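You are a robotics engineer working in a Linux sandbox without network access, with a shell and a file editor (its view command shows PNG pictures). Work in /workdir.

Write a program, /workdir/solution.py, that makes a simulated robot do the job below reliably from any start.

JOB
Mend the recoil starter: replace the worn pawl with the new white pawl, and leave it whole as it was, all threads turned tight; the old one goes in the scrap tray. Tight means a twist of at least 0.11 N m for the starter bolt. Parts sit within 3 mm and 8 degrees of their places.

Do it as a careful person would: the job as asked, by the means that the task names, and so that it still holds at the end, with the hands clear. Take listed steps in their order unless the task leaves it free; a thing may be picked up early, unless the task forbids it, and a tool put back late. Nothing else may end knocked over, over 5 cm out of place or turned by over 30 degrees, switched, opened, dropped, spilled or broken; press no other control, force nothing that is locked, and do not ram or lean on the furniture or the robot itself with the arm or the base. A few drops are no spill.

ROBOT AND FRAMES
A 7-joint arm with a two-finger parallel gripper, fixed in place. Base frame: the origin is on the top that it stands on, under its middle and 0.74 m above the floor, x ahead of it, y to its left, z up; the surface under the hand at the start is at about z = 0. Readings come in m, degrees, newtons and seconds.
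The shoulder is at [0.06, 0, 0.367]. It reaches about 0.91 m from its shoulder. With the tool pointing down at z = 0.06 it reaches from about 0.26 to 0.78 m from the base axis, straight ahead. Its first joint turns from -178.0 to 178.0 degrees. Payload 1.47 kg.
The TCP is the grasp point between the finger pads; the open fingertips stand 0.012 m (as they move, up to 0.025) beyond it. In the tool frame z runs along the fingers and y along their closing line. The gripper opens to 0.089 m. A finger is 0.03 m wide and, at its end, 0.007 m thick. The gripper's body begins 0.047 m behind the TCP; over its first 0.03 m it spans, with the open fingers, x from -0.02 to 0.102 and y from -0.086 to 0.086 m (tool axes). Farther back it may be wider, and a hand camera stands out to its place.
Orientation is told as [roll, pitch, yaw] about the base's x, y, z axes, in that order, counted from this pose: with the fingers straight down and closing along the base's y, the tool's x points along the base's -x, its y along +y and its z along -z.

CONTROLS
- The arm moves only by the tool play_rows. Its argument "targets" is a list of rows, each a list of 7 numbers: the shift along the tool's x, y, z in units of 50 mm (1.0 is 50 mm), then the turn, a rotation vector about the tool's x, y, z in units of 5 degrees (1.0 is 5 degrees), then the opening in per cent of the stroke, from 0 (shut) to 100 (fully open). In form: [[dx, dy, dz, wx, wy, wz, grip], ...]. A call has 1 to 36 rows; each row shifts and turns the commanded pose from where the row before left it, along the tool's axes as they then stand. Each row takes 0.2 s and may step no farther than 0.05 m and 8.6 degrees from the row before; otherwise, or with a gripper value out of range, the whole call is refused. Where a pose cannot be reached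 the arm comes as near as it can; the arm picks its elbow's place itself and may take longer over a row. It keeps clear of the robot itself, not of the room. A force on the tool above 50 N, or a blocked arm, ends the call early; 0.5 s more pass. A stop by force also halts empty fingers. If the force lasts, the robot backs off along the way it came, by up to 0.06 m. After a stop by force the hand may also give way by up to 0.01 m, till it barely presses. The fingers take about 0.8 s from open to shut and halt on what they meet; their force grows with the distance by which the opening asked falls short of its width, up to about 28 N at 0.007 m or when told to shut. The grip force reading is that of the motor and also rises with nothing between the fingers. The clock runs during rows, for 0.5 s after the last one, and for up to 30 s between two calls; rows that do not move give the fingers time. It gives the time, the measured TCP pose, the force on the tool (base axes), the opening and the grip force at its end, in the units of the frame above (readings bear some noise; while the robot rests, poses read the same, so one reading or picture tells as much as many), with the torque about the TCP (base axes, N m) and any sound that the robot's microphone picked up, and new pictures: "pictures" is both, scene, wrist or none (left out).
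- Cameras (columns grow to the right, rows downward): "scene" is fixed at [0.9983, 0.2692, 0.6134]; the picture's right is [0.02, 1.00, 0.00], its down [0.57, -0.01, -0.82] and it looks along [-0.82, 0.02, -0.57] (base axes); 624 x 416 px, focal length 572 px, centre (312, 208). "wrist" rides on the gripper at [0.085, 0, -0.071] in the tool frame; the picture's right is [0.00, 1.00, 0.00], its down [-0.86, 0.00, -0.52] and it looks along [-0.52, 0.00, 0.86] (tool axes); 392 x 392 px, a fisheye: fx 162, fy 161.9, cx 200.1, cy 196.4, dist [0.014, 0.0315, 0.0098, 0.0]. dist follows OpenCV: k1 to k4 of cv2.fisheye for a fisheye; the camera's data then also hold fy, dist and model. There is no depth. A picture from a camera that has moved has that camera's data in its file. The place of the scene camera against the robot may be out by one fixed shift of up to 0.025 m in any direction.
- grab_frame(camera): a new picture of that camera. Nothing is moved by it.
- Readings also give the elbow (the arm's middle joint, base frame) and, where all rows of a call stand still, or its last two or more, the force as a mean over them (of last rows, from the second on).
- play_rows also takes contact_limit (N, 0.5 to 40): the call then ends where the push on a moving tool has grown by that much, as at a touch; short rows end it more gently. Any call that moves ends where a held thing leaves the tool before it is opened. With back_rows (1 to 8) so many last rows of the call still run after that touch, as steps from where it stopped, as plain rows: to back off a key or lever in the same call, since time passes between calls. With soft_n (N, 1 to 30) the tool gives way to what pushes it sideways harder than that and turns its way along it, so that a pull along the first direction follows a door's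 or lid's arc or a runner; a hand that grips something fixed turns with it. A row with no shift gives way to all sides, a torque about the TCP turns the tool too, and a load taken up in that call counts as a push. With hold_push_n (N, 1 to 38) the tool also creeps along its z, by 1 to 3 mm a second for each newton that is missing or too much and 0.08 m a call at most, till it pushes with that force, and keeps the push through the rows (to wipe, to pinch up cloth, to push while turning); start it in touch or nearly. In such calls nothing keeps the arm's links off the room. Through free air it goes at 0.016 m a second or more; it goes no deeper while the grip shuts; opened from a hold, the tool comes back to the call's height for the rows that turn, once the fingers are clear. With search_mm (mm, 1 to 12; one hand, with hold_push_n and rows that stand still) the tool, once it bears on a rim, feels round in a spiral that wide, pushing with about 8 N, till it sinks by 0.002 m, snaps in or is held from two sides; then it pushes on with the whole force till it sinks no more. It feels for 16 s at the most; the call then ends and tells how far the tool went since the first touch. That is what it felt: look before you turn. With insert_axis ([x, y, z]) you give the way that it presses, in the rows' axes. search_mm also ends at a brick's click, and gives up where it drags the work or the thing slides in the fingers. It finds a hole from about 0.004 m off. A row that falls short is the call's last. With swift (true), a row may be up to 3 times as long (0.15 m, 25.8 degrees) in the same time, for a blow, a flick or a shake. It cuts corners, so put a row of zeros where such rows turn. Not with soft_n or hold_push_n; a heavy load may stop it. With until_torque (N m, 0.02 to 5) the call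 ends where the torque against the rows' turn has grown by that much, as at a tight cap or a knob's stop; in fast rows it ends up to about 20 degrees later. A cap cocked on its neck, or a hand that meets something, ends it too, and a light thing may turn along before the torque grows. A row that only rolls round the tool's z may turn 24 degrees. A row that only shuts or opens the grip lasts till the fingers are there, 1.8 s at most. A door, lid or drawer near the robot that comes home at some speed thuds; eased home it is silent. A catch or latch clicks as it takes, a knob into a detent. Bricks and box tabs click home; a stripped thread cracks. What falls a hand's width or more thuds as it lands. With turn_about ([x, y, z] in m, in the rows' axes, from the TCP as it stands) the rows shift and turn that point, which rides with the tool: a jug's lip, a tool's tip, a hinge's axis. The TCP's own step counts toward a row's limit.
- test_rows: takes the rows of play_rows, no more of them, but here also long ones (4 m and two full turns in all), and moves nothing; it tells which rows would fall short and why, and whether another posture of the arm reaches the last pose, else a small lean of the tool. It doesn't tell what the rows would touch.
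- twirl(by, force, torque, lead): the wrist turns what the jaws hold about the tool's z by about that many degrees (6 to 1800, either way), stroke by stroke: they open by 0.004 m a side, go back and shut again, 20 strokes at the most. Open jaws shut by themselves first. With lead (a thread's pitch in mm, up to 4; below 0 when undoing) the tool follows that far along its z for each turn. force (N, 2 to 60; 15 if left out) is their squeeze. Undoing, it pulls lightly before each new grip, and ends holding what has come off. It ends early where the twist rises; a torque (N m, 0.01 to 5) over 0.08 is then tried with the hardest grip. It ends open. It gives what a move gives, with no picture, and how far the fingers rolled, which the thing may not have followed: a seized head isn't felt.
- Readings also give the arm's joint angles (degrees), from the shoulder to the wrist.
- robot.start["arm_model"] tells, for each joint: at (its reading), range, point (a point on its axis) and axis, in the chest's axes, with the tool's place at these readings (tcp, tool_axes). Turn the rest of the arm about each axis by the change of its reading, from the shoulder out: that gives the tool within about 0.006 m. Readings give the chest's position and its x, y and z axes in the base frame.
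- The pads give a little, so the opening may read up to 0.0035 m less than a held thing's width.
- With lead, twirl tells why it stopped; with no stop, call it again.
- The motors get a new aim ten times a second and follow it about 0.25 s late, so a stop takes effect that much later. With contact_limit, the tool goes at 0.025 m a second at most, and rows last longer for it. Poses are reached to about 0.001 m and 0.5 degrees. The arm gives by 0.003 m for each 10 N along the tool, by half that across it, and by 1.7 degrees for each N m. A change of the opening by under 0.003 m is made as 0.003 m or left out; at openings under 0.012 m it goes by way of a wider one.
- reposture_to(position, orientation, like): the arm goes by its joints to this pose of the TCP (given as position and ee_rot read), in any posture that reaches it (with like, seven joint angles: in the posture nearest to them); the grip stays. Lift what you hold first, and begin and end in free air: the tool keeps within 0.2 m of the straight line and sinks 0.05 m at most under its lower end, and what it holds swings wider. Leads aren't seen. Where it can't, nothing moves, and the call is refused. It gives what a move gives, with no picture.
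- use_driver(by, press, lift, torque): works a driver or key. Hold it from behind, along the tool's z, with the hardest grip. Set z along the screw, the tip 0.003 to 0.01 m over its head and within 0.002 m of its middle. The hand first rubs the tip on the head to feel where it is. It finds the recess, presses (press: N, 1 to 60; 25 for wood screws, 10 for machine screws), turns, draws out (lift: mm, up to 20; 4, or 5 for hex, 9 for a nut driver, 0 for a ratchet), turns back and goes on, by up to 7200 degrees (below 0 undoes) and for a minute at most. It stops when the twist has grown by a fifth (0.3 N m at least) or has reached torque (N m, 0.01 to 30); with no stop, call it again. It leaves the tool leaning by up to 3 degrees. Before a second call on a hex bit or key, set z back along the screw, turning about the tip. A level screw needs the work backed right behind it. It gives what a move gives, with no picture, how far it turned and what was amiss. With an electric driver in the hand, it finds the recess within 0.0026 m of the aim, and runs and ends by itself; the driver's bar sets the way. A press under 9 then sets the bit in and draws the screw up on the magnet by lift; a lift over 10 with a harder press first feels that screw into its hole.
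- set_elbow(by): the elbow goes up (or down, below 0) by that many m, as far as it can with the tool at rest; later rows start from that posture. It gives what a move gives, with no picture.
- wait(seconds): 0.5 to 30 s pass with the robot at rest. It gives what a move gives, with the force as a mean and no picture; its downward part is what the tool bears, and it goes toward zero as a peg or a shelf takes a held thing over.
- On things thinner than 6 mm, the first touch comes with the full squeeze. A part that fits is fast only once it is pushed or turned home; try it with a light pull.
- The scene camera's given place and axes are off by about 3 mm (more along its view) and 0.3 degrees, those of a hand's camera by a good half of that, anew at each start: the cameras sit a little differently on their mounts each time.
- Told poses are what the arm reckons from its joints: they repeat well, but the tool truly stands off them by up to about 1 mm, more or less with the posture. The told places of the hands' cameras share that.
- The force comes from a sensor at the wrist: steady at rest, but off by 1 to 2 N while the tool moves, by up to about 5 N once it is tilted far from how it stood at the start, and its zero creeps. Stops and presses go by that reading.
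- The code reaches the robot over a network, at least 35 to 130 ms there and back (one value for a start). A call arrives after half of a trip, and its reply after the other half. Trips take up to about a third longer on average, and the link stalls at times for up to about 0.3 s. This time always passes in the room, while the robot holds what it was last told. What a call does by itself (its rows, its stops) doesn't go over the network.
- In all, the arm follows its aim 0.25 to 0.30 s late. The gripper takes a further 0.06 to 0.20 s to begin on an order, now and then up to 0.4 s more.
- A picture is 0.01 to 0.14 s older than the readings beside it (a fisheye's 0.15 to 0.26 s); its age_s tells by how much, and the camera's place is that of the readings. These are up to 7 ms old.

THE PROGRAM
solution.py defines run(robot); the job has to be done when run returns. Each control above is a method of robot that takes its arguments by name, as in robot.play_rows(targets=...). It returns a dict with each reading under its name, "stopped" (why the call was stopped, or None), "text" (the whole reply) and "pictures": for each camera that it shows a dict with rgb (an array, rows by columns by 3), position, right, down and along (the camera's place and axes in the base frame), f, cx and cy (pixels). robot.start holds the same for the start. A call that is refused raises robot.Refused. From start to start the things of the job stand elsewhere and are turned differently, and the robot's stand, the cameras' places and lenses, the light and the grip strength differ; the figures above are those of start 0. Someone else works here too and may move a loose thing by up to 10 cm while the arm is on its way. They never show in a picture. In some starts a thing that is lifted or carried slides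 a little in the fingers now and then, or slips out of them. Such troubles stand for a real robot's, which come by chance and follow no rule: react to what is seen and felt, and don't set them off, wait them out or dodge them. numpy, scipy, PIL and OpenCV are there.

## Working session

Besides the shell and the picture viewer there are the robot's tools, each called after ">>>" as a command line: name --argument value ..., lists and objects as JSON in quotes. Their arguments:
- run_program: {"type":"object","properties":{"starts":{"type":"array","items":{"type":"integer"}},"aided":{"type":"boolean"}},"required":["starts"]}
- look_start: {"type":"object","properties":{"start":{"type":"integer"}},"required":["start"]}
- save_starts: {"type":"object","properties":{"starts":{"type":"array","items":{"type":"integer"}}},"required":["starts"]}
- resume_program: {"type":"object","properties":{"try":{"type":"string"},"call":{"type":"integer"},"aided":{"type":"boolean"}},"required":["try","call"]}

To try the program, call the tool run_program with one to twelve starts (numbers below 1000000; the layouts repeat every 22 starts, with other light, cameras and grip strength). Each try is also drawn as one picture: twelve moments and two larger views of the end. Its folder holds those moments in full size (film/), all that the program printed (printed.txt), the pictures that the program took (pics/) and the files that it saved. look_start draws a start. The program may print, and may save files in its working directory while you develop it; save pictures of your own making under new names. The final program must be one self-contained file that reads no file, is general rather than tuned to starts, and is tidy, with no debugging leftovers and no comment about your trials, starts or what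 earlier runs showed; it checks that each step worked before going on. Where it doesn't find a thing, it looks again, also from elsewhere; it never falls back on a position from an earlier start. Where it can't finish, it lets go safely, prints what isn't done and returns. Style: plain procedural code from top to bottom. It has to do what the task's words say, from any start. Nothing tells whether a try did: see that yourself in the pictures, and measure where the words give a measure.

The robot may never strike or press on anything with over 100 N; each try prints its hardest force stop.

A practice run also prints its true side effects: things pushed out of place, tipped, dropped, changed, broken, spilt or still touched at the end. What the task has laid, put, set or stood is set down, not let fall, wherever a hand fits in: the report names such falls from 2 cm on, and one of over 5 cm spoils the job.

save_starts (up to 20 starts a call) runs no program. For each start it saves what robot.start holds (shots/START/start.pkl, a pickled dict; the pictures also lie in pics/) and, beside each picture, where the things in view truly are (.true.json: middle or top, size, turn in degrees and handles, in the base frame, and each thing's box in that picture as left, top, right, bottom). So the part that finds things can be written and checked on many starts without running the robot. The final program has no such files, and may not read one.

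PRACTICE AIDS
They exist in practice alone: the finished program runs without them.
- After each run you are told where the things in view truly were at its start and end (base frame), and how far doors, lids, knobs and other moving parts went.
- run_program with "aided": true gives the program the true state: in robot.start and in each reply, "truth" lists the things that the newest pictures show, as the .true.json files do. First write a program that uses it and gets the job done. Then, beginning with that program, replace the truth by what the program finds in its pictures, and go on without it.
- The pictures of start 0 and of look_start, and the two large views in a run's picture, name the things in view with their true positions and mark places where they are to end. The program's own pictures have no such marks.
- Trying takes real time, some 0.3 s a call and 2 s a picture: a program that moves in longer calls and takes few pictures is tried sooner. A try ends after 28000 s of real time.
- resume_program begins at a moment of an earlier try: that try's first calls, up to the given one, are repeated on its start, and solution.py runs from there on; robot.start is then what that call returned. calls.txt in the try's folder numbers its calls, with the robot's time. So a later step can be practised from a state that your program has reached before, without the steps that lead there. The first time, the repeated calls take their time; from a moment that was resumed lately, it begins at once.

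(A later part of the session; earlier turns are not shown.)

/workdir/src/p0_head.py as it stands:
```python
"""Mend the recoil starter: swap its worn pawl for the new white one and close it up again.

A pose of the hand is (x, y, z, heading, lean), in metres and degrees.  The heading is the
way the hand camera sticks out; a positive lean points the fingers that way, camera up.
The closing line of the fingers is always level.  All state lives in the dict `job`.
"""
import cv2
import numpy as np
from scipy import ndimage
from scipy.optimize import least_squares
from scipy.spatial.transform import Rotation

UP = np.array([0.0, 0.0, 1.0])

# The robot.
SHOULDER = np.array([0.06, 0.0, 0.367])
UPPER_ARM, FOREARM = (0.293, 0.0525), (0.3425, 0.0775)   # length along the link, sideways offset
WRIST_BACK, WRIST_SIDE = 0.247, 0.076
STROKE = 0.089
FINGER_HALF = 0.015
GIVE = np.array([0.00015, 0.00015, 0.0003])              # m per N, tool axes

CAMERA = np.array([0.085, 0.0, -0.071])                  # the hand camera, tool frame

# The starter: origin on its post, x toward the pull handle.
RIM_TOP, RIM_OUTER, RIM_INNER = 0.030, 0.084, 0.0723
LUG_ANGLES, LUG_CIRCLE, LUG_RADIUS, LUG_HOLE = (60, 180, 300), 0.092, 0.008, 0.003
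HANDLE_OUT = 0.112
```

```bash
cd /workdir && cat src/p2_vision.py dev/dbg0.py dev/e10.py dev/viz.py dev/mos.py; ls dev keep runs
```

```text
# ---------------------------------------------------------------- pictures

def remounted(picture, mount):
    """The picture with its camera shifted and turned by `mount` (camera axes)."""
    told = np.array([picture["right"], picture["down"], picture["along"]])
    return dict(picture, eye=picture["position"] + mount[:3] @ told,
                frame=Rotation.from_rotvec(mount[3:]).as_matrix() @ told)


def project(picture, points):
    q = (np.asarray(points) - picture["eye"]) @ picture["frame"].T
    if "dist" in picture:
        off = np.hypot(q[..., 0], q[..., 1]) + 1e-12
        angle = np.arctan2(off, q[..., 2])
        scale = angle * np.polyval(np.r_[picture["dist"][::-1], 1], angle ** 2) / off
    else:
        scale = 1 / np.maximum(q[..., 2], 1e-3)
    return np.stack([picture["cx"] + picture["f"] * scale * q[..., 0],
                     picture["cy"] + picture.get("fy", picture["f"]) * scale * q[..., 1]], -1)


def sample(picture, image, points):
    """Values of `image` where the points (rows by columns by 3) appear."""
    uv = np.clip(project(picture, points), -9, 9999).astype(np.float32)
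    return cv2.remap(np.asarray(image, np.float32), uv[..., 0], uv[..., 1], cv2.INTER_LINEAR)


def clear_view(picture, place, axes, width):
    """Mask of a hand picture without the hand itself and the dark corners."""
    mask = np.zeros(picture["rgb"].shape[:2], np.uint8)
    cv2.circle(mask, (round(picture["cx"]), round(picture["cy"])), min(mask.shape) // 2 - 9, 1, -1)
    tip, half = tip_reach(width), width / 2
    blade = [(half - 0.002, tip + 0.002), (half + 0.010, tip + 0.002), (half + 0.018, tip - 0.017),
             (half + 0.018, tip - 0.05), (half - 0.002, tip - 0.05)]
    link = [(half - 0.002, tip - 0.03), (half + 0.022, tip - 0.03), (half + 0.075, -0.05), (half - 0.002, -0.07)]
    parts = [[(x, side * y, z) for y, z in outline for x in (-0.017, 0.017)]
             for outline in (blade, link) for side in (-1, 1)]
    parts.append([(0.022, y, z) for y in np.linspace(-0.1, 0.1, 9) for z in (-0.039, -0.15)])
    for part in parts:
        corners = project(picture, place + np.array(part) @ axes.T)
        cv2.fillConvexPoly(mask, cv2.convexHull(np.round(corners).astype(np.int32)), 0)
    return mask


def hand_picture(job):
    picture = remounted(job["robot"].grab_frame(camera="wrist")["pictures"]["wrist"], job["mount"])
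    picture["clear"] = clear_view(picture, job["place"], job["axes"], job["width"])
    return picture


def scene_picture(job):
    picture = remounted(job["robot"].grab_frame(camera="scene")["pictures"]["scene"], np.zeros(6))
    picture["clear"] = np.ones(picture["rgb"].shape[:2], np.uint8)
    return picture


def level_grid(middle, half, cell):
    steps = np.arange(-round(half / cell), round(half / cell) + 1) * cell
    x, y = np.meshgrid(middle[0] + steps, middle[1] + steps)
    return np.stack([x, y, np.full_like(x, middle[2])], -1)


def from_above(picture, grid):
    """The picture laid onto a level grid, and where that is really seen."""
    return sample(picture, picture["rgb"], grid), sample(picture, picture["clear"], grid) > 0.99


def is_red(rgb):
    return (rgb[..., 0] > 2.2 * rgb[..., 1]) & (rgb[..., 0] > rgb[..., 1] + 18)


def arc(middle, radius, angles, outward=1):
    normals = toward(np.asarray(angles, float))
    return np.asarray(middle) + radius * normals, outward * normals


def find_edges(picture, image, points, normals, reach, least):
    """Where `image` falls most steeply along each level normal: pixels, pixel normals, found."""
    uv = project(picture, points)
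    across = unit(project(picture, points + 1e-4 * np.cross(UP, normals)) - uv)[:, ::-1] * [1, -1]
    across *= np.sign(np.sum(across * (project(picture, points + 1e-4 * normals) - uv), 1, keepdims=True))
    steps = np.arange(-reach - 1, reach + 1.01, 0.25)
    line = (uv[:, None] + steps[:, None] * across[:, None]).transpose(2, 0, 1)[::-1]
    values = ndimage.map_coordinates(image, line, order=1)
    fall = -4 * ndimage.gaussian_filter1d(values, 3, axis=1, order=1, mode="nearest")
    best = np.argmax(fall[:, 4:-4], 1) + 4
    a, b, c = (fall[np.arange(len(best)), best + k] for k in (-1, 0, 1))
    pixels = uv + (steps[best] + 0.125 * np.clip((a - c) / (a - 2 * b + c - 1e-9), -1, 1))[:, None] * across
    seen = ndimage.map_coordinates(picture["clear"], pixels.T[::-1], order=0) > 0
    return pixels, across, seen & (b > least) & (b >= np.maximum(a, c))


def fit_outline(pictures, images, outline, guess, reaches, least, camera=None, prior=None):
    """Fit outline(values) -> (points, normals) to edges.  Returns the values and the share that fits."""
    def misfit(values):
        points = outline(values)[0]
        parts = [np.sum((project(camera(picture, values), points) - pixels) * across, 1)[found]
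                 for picture, (pixels, across, found) in zip(pictures, edges)]
        return np.concatenate(parts + [prior(values) if prior else []])

    camera = camera or (lambda picture, values: picture)
    values = np.array(guess, float)
    for reach in reaches:
        edges = [find_edges(camera(picture, values), image, *outline(values), reach, least)
                 for picture, image in zip(pictures, images)]
        count = sum(found.sum() for _, _, found in edges)
        if count < 3 * len(values):
            return values, 0.0
        result = least_squares(misfit, values, loss="cauchy", f_scale=0.2 * reach, x_scale="jac", max_nfev=30)
        values = result.x
    return values, np.sum(abs(result.fun[:count]) < 0.7) / sum(len(found) for _, _, found in edges)


# ---------------------------------------------------------------- seeing the starter

def spot_starter(picture, middle, half):
    """Rough place of the red rim, or None."""
    grid = level_grid(at_height(middle, RIM_TOP), half + 0.12, 0.003)
    rgb, seen = from_above(picture, grid)
    red, seen = np.float32(is_red(rgb) & seen), np.float32(seen)
    radius = np.linalg.norm(level_grid(np.zeros(3), 0.12, 0.003), axis=-1)
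    score = 0
    for inner, outer, weight in ((RIM_INNER, RIM_OUTER, 1), (0, 0.055, -1), (0.1, 0.12, -0.5)):
        band = np.float32((radius >= inner) & (radius <= outer))
        band /= band.sum()
        score = score + weight * cv2.filter2D(red, -1, band) / np.maximum(cv2.filter2D(seen, -1, band), 0.6)
    best = np.unravel_index(np.argmax(score), score.shape)
    return grid[best][:2] if score[best] > 0.45 else None


def starter_turn(pictures, middle):
    """Direction of the pull handle: the lugs leave three choices, and the dark one is it."""
    angles = np.arange(0.0, 360.0)
    ring = np.array([arc(at_height(middle, RIM_TOP), r, angles)[0] for r in (0.089, 0.093, 0.097)])
    views = [from_above(picture, ring) for picture in pictures]
    red = sum((is_red(rgb) & seen).mean(0) for rgb, seen in views)
    lugs = ndimage.uniform_filter1d(red, 9, mode="wrap") - ndimage.uniform_filter1d(red, 25, mode="wrap")
    choices = np.argmax(lugs.reshape(3, 120).sum(0)) + np.array(LUG_ANGLES)
    bar = np.array([(HANDLE_OUT, y, 0.02) for y in np.linspace(-0.03, 0.03, 13)])
    bars = np.array([at_height(middle, 0) + bar @ turn("z", choice).T for choice in choices])
    views = [from_above(picture, bars) for picture in pictures]
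    light = np.max([np.where(seen, rgb[..., 0], -1) for rgb, seen in views], 0)
    return float(choices[np.argmin(np.where(light < 0, 255, light).mean(1))])


def starter_outline(values):
    middle, heading = at_height(values, RIM_TOP), values[2]
    angles = np.arange(2.0, 360.0, 4.0)
    plain = (abs(wrap(angles - 60, 120)) > 9) & (abs(wrap(angles)) > 9)
    parts = [arc(middle, RIM_OUTER, heading + angles[plain]), arc(middle, RIM_INNER, heading + angles, -1)]
    for angle in heading + np.array(LUG_ANGLES):
        lug = middle + LUG_CIRCLE * toward(angle)
        parts += [arc(lug, LUG_HOLE, range(0, 360, 45), -1), arc(lug, LUG_RADIUS, angle + np.arange(-90, 91, 20))]
    return [np.vstack(column) for column in zip(*parts)]


def redness(picture):
    return picture["rgb"] @ np.array([1.0, -1.0, 0.0])


def fit_mount(pictures, starter):
    """Fit the starter's pose and the hand camera's true mounting to views from several sides."""
    spread = np.repeat([0.003, 0.005], 3)
    values, share = fit_outline(pictures, [redness(picture) for picture in pictures], starter_outline,
                                np.r_[starter, np.zeros(6)], (7, 4, 2, 2), 5,
                                camera=lambda picture, values: remounted(picture, values[3:]),
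                                prior=lambda values: 0.3 * values[3:] / spread)
    return values[:3], values[3:], share

def short(job, tag=''):
    r = job['reply']
    print(tag, r['time'], r['position'], np.round(pose_now(job)[3:], 1), 'err', np.round((job['place'] - job['aim']) * 1000, 1), 'F', r['contact_force'], 'w', r['width'], 'q', np.round(r['joint angles']).astype(int).tolist(), (r['stopped'] or '')[:60])
def tr(job, *names):
    r = job['robot'].grab_frame(camera='wrist')
    for t in r.get('truth', []):
        if any(n in t['name'] for n in names): print('    T', t['name'], t.get('centre'), t['yaw'], t.get('tilt'), t.get('foot_top_z'))
    return r
import pickle
def run(robot):
    job = begin(robot); D = {}
    T = {t['name']: t for t in robot.start['truth']}
    def pic():
        r = robot.grab_frame(camera='wrist'); p = remounted(r['pictures']['wrist'], job['mount'])
        p['clear'] = clear_view(p, job['place'], job['axes'], job['width'])
        T.update({t['name']: t for t in r['truth'] if not (t['name'] == 'white pawl' and t['centre'][2] > 0.02)})
        p['T'] = dict(T); return p
    D['scene0'] = scene_picture(job)
    s = spot_starter(D['scene0'], SHOULDER, 0.75); print('spot', s, T['starter bolt']['centre'])
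    if s is None: s = np.array(T['starter bolt']['centre'][:2])
    mid = (np.array(T['recoil starter']['centre']) + T['scrap']['top']) / 2
    mid = SHOULDER + toward(bearing(mid)) * np.clip(np.hypot(*(mid - SHOULDER)[:2]), 0.35, 0.55)
    P = pose_now(job); P[2] = 0.31; go(job, P)
    D['survey'] = []
    for h in (-45, 45):
        for d in ([0, 0], [0.05, 0], [0, 0.05]):
            go(job, np.r_[mid[:2] + d, 0.31, bearing(mid) + h, 0], rest=2); D['survey'].append(pic())
    short(job, 'survey'); D['scene1'] = scene_picture(job)
    s = spot_starter(D['survey'][-1], s, 0.15)
    D['cal'] = []
    go(job, np.r_[s, 0.25, bearing(s) + 45, 0])
    for h, z in ((120, 0.15), (40, 0.10), (-40, 0.15), (-120, 0.10)):
        go(job, np.r_[s, z, bearing(s) + h, 0], rest=2); D['cal'].append(pic()); short(job, 'cal')
    st, job['mount'], share = fit_mount(D['cal'], np.r_[s, starter_turn(D['cal'], s)]); D['mount'] = job['mount']; D['starter'] = st
    print('starter', st.round(4), T['guide plate']['centre'], T['guide plate']['yaw'], (job['mount'] * 1000).round(1), round(share, 2))
    go(job, np.r_[s, 0.2, bearing(s), 0])
    for name in ('white pawl', 'pawl block'):
        D[name] = []
        for rel in (-50, 0, 50):
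            c = np.array(T[name]['centre']); h = bearing(c) + rel
            if np.hypot(*(c - SHOULDER)[:2]) < 0.36: h = bearing(c) + 180 - np.sign(rel + 1) * (35 + abs(rel))
            P = pose_for(at_height(c, 0.17) + 0.03 * toward(h), CAMERA, h)
            if not np.isfinite(postures(job, P)[1][0]): print('no reach'); continue
            go(job, raised(P, 0.07), P, rest=2); D[name].append(pic()); short(job, name)
            go(job, raised(P, 0.07))
    D['T'] = T
    pickle.dump(D, open('data.pkl', 'wb'))
import numpy as np, cv2, json
def load(f):
    f=f.replace('.png','')
    c=json.load(open(f+'.json')); c={k:(np.array(v) if isinstance(v,list) else v) for k,v in c.items()}
    c['rgb']=cv2.imread(f+'.png')[:,:,::-1].copy(); return c
def project(c,P):
    A=np.array([c['right'],c['down'],c['along']]); q=(np.asarray(P)-c['position'])@A.T
    if 'dist' in c:
        r=np.hypot(q[...,0],q[...,1])+1e-12; t=np.arctan2(r,q[...,2]); k=c['dist']; t2=t*t
        d=t*(1+t2*(k[0]+t2*(k[1]+t2*(k[2]+t2*k[3]))))/r
        return np.stack([c['f']*d*q[...,0]+c['cx'],c['fy']*d*q[...,1]+c['cy']],-1)
    return np.stack([c['f']*q[...,0]/q[...,2]+c['cx'],c['f']*q[...,1]/q[...,2]+c['cy']],-1)
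def plane(c,o,ex,ey,half,res):
    n=int(round(half/res)); g=np.arange(-n,n+1)*res
    P=np.asarray(o)+g[None,:,None]*np.asarray(ex)-g[:,None,None]*np.asarray(ey)
    uv=project(c,P).astype(np.float32)
    return cv2.remap(c['rgb'],uv[...,0],uv[...,1],cv2.INTER_CUBIC)
def ortho(c,o,yaw,half,res,grid=0.005):
    a=np.radians(yaw); im=plane(c,o,[np.cos(a),np.sin(a),0],[-np.sin(a),np.cos(a),0],half,res)
    return gridded(im,res,grid)
def gridded(im,res,grid):
    im=im[:,:,::-1].copy(); n=im.shape[0]//2
    if grid:
        k=int(n*res/grid)
        for i in range(-k,k+1):
            for j in range(-k,k+1):
                cv2.circle(im,(n+int(round(i*grid/res)),n+int(round(j*grid/res))),2 if i==0 or j==0 else 1,(255,255,0) if (i,j)!=(0,0) else (0,0,255),-1)
    return im
def tile(ims,cols):
    H=max(i.shape[0] for i in ims);W=max(i.shape[1] for i in ims)
    ims=[cv2.copyMakeBorder(i,0,H-i.shape[0],0,W-i.shape[1],0) for i in ims]
    while len(ims)%cols: ims.append(np.zeros_like(ims[0]))
    return np.vstack([np.hstack(ims[i:i+cols]) for i in range(0,len(ims),cols)])
import sys, cv2, numpy as np
# mos.py out scale cols crop(x0,y0,x1,y1 or -) files...
out, sc, cols, crop = sys.argv[1], float(sys.argv[2]), int(sys.argv[3]), sys.argv[4]
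ims=[]
for f in sys.argv[5:]:
    im=cv2.imread(f)
    if crop!='-':
        x0,y0,x1,y1=map(int,crop.split(',')); im=im[y0:y1,x0:x1]
    im=cv2.resize(im,None,fx=sc,fy=sc,interpolation=cv2.INTER_CUBIC if sc>=1 else cv2.INTER_AREA)
    cv2.putText(im,'/'.join(f.split('/')[-3::2])[:-4],(3,14),0,0.45,(0,255,255),1)
    ims.append(im)
H=max(i.shape[0] for i in ims);W=max(i.shape[1] for i in ims)
ims=[cv2.copyMakeBorder(i,0,H-i.shape[0],0,W-i.shape[1],0) for i in ims]
while len(ims)%cols: ims.append(np.zeros_like(ims[0]))
cv2.imwrite(out,np.vstack([np.hstack(ims[i:i+cols]) for i in range(0,len(ims),cols)]))
dev:
dbg0.py
e1.py
e10.py
e2.py
e3.py
e4.py
e5.py
e6.py
e7.py
e8.py
e9.py
fit1.py
fit2.py
fitlib.py
kin.py
lib0.py
mos.py
t1.py
v1.py
v2.py
viz.py

keep:
007
009
010
cal0.npy

runs:
002_start0
003_start0
004_start0
005_start0
006_start0
007_start0
008_start0
009_start0
010_start0
```

View /workdir/start0/pics/000_scene.png

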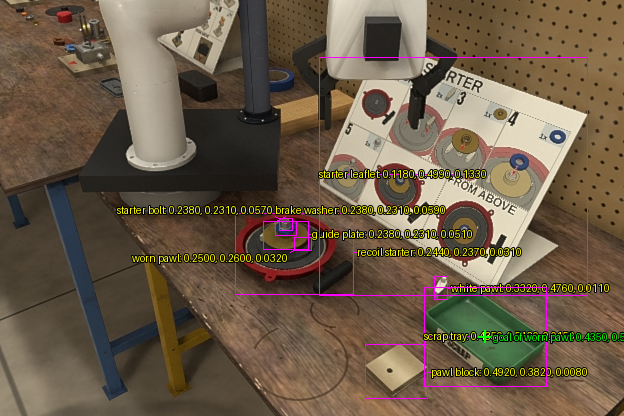

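```bash
cd /workdir && ls shots/0 shots/0/pics keep/007 keep/009 keep/010 && cat shots/0/pics/*scene*.true.json | head -150 && python3 dev/mos.py /tmp/all.png 0.62 4 - $(for i in $(seq 0 19); do ls shots/$i/pics/*scene.png; done)
```

```text
keep/007:
090_wrist.json
090_wrist.png
097_wrist.json
097_wrist.png
099_wrist.json
099_wrist.png
105_wrist.json
105_wrist.png
109_wrist.json
109_wrist.png
115_wrist.json
115_wrist.png
117_wrist.json
117_wrist.png
123_wrist.json
123_wrist.png
128_wrist.json
128_wrist.png
131_wrist.json
131_wrist.png
134_wrist.json
134_wrist.png
138_wrist.json
138_wrist.png
141_wrist.json
141_wrist.png
144_wrist.json
144_wrist.png
148_wrist.json
148_wrist.png
151_wrist.json
151_wrist.png
156_wrist.json
156_wrist.png
162_wrist.json
162_wrist.png
166_scene.json
166_scene.png

keep/009:
147_wrist.json
147_wrist.png
154_wrist.json
154_wrist.png
160_wrist.json
160_wrist.png
163_wrist.json
163_wrist.png
166_wrist.json
166_wrist.png
170_wrist.json
170_wrist.png
173_wrist.json
173_wrist.png
176_wrist.json
176_wrist.png
179_wrist.json
179_wrist.png
185_wrist.json
185_wrist.png
191_wrist.json
191_wrist.png
197_wrist.json
197_wrist.png
203_wrist.json
203_wrist.png
212_wrist.json
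212_wrist.png
217_wrist.json
217_wrist.png
220_wrist.json
220_wrist.png
225_wrist.json
225_wrist.png
231_wrist.json
231_wrist.png
234_wrist.json
234_wrist.png
237_wrist.json
237_wrist.png
241_wrist.json
241_wrist.png
243_scene.json
243_scene.png

keep/010:
000_scene.json
000_scene.png
000_wrist.json
000_wrist.png
003_wrist.json
003_wrist.png
005_wrist.json
005_wrist.png
007_wrist.json
007_wrist.png
010_wrist.json
010_wrist.png
012_wrist.json
012_wrist.png
014_wrist.json
014_wrist.png
017_wrist.json
017_wrist.png
022_wrist.json
022_wrist.png
028_wrist.json
028_wrist.png
033_wrist.json
033_wrist.png
037_wrist.json
037_wrist.png
042_wrist.json
042_wrist.png
047_wrist.json
047_wrist.png
048_scene.json
048_scene.png

shots/0:
pics
start.pkl

shots/0/pics:
000_scene.json
000_scene.png
000_scene.true.json
000_wrist.json
000_wrist.png
000_wrist.true.json
{"time_s": 0.0, "things": [{"name": "recoil starter", "centre": [0.244, 0.237, 0.031], "size": [0.216, 0.175, 0.061], "yaw": 45.0, "tilt": 0, "foot_top_z": [0.0, 0.061], "box": [235, 213, 353, 294]}, {"name": "white pawl", "centre": [0.332, 0.476, 0.011], "size": [0.012, 0.036, 0.022], "yaw": 60.0, "tilt": 180, "foot_top_z": [0.0, 0.022], "box": [434, 276, 447, 299]}, {"name": "guide plate", "centre": [0.238, 0.231, 0.051], "size": [0.074, 0.076, 0.013], "yaw": 45.0, "tilt": 0, "foot_top_z": [0.044, 0.057], "box": [263, 221, 308, 249]}, {"name": "brake washer", "centre": [0.238, 0.231, 0.059], "size": [0.033, 0.033, 0.005], "yaw": 45.0, "tilt": 0, "foot_top_z": [0.057, 0.062], "box": [275, 221, 296, 235]}, {"name": "starter bolt", "centre": [0.238, 0.231, 0.057], "size": [0.021, 0.021, 0.034], "yaw": 45.0, "tilt": 0, "foot_top_z": [0.04, 0.074], "box": [279, 218, 292, 230]}, {"name": "worn pawl", "centre": [0.25, 0.26, 0.032], "size":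 [0.012, 0.036, 0.022], "yaw": 45.0, "tilt": 0, "foot_top_z": [0.022, 0.043], "box": [294, 237, 311, 250]}, {"name": "scrap", "top": [0.435, 0.513, 0.004], "size": [0.134, 0.094], "yaw": 36.0}, {"name": "pawl block", "centre": [0.492, 0.382, 0.008], "size": [0.052, 0.064, 0.016], "yaw": 36.0, "tilt": 0, "foot_top_z": [0.0, 0.016], "box": [365, 344, 427, 398]}, {"name": "scrap tray", "centre": [0.435, 0.513, 0.015], "size": [0.14, 0.1, 0.03], "yaw": 36.0, "tilt": 0, "foot_top_z": [0.0, 0.03], "box": [424, 287, 546, 386]}, {"name": "starter leaflet", "centre": [0.118, 0.499, 0.133], "size": [0.42, 0.193, 0.265], "yaw": 38.0, "tilt": 0, "foot_top_z": [0.0, 0.265], "box": [319, 57, 587, 295]}]}
```

View /tmp/all.png

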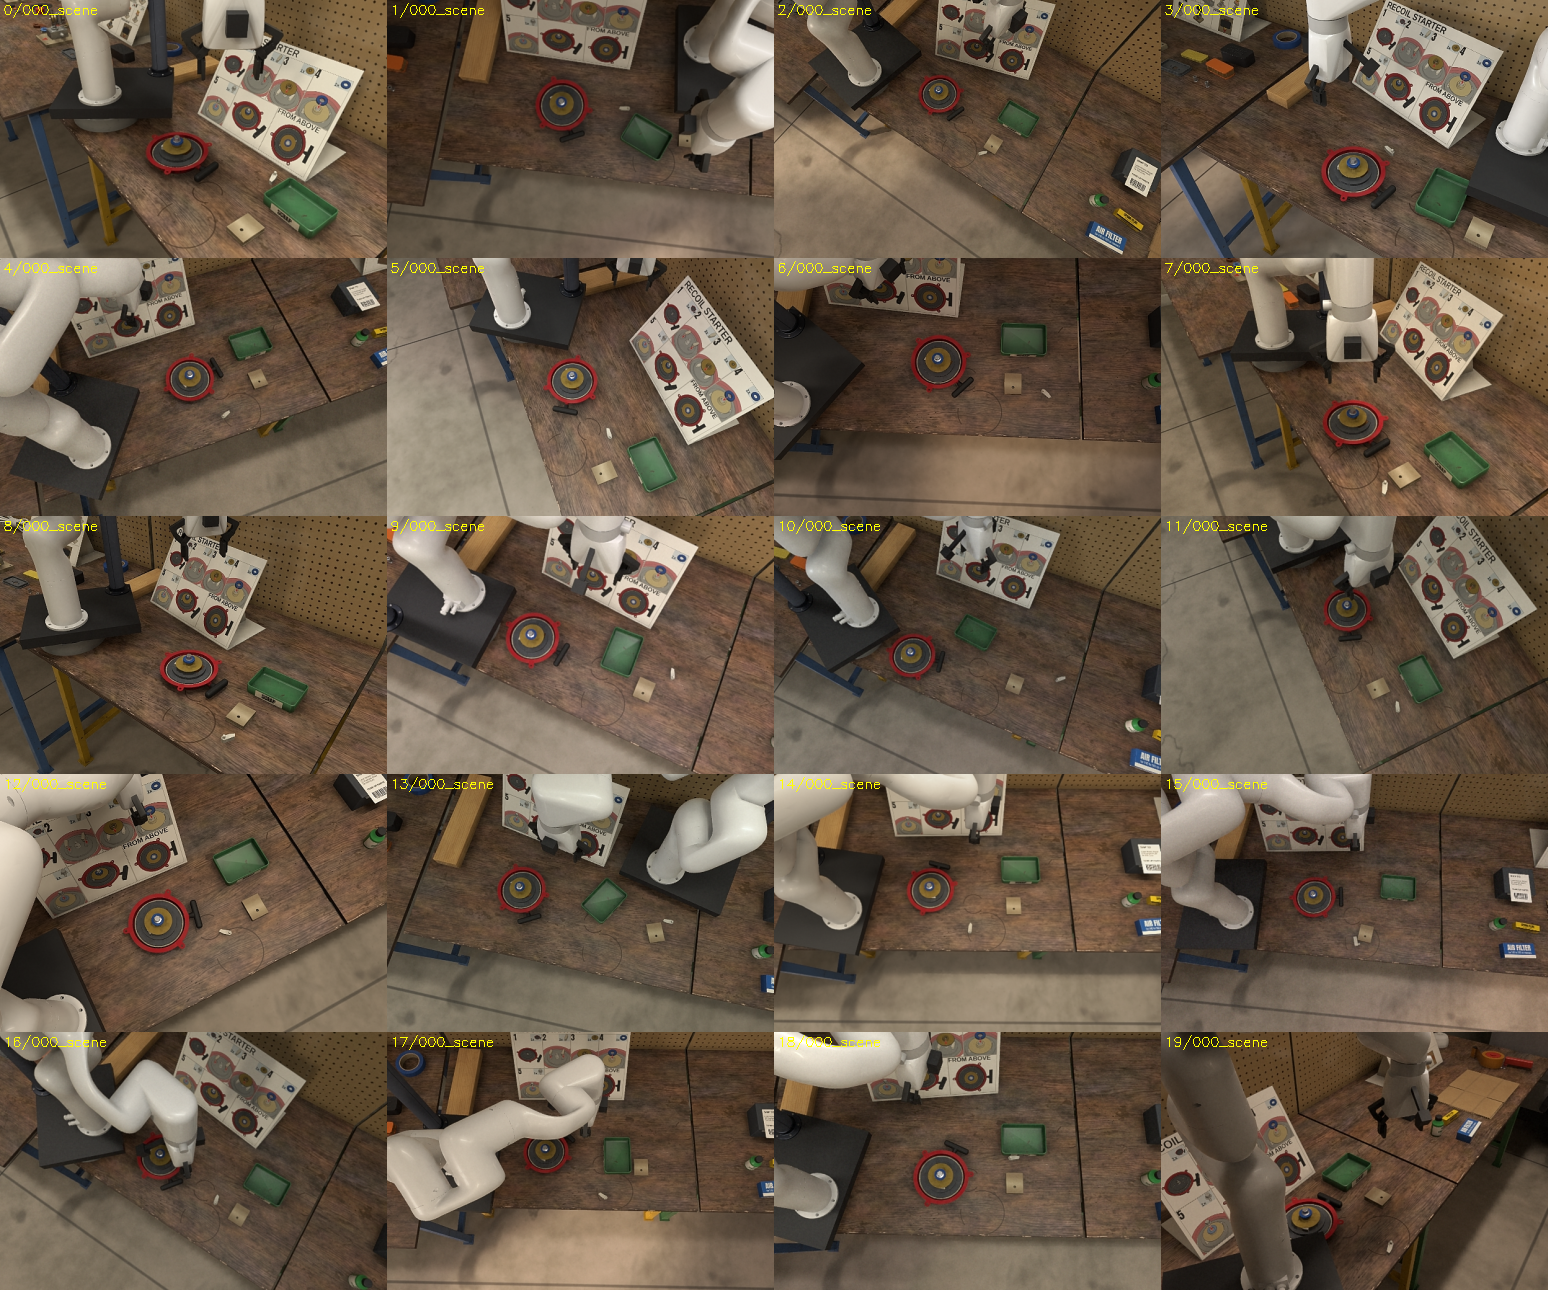

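```bash
cd /workdir && python3 - <<'E'
s=open('src/p2_vision.py').read()
s=s.replace("""    parts.append([(0.022, y, z) for y in np.linspace(-0.1, 0.1, 9) for z in (-0.039, -0.15)])
""","""    parts += [[(0.022, y + dy, z) for dy in (0, 0.025) for z in (-0.039, -0.15)] for y in np.arange(-0.1, 0.09, 0.025)]
""")
open('src/p2_vision.py','w').write(s)
E
cat src/p0_head.py src/p1_core.py src/p2_vision.py dev/dbg0.py dev/e10.py > solution.py; python3 -c "import ast;ast.parse(open('solution.py').read())"
```

```text
(no output)
```

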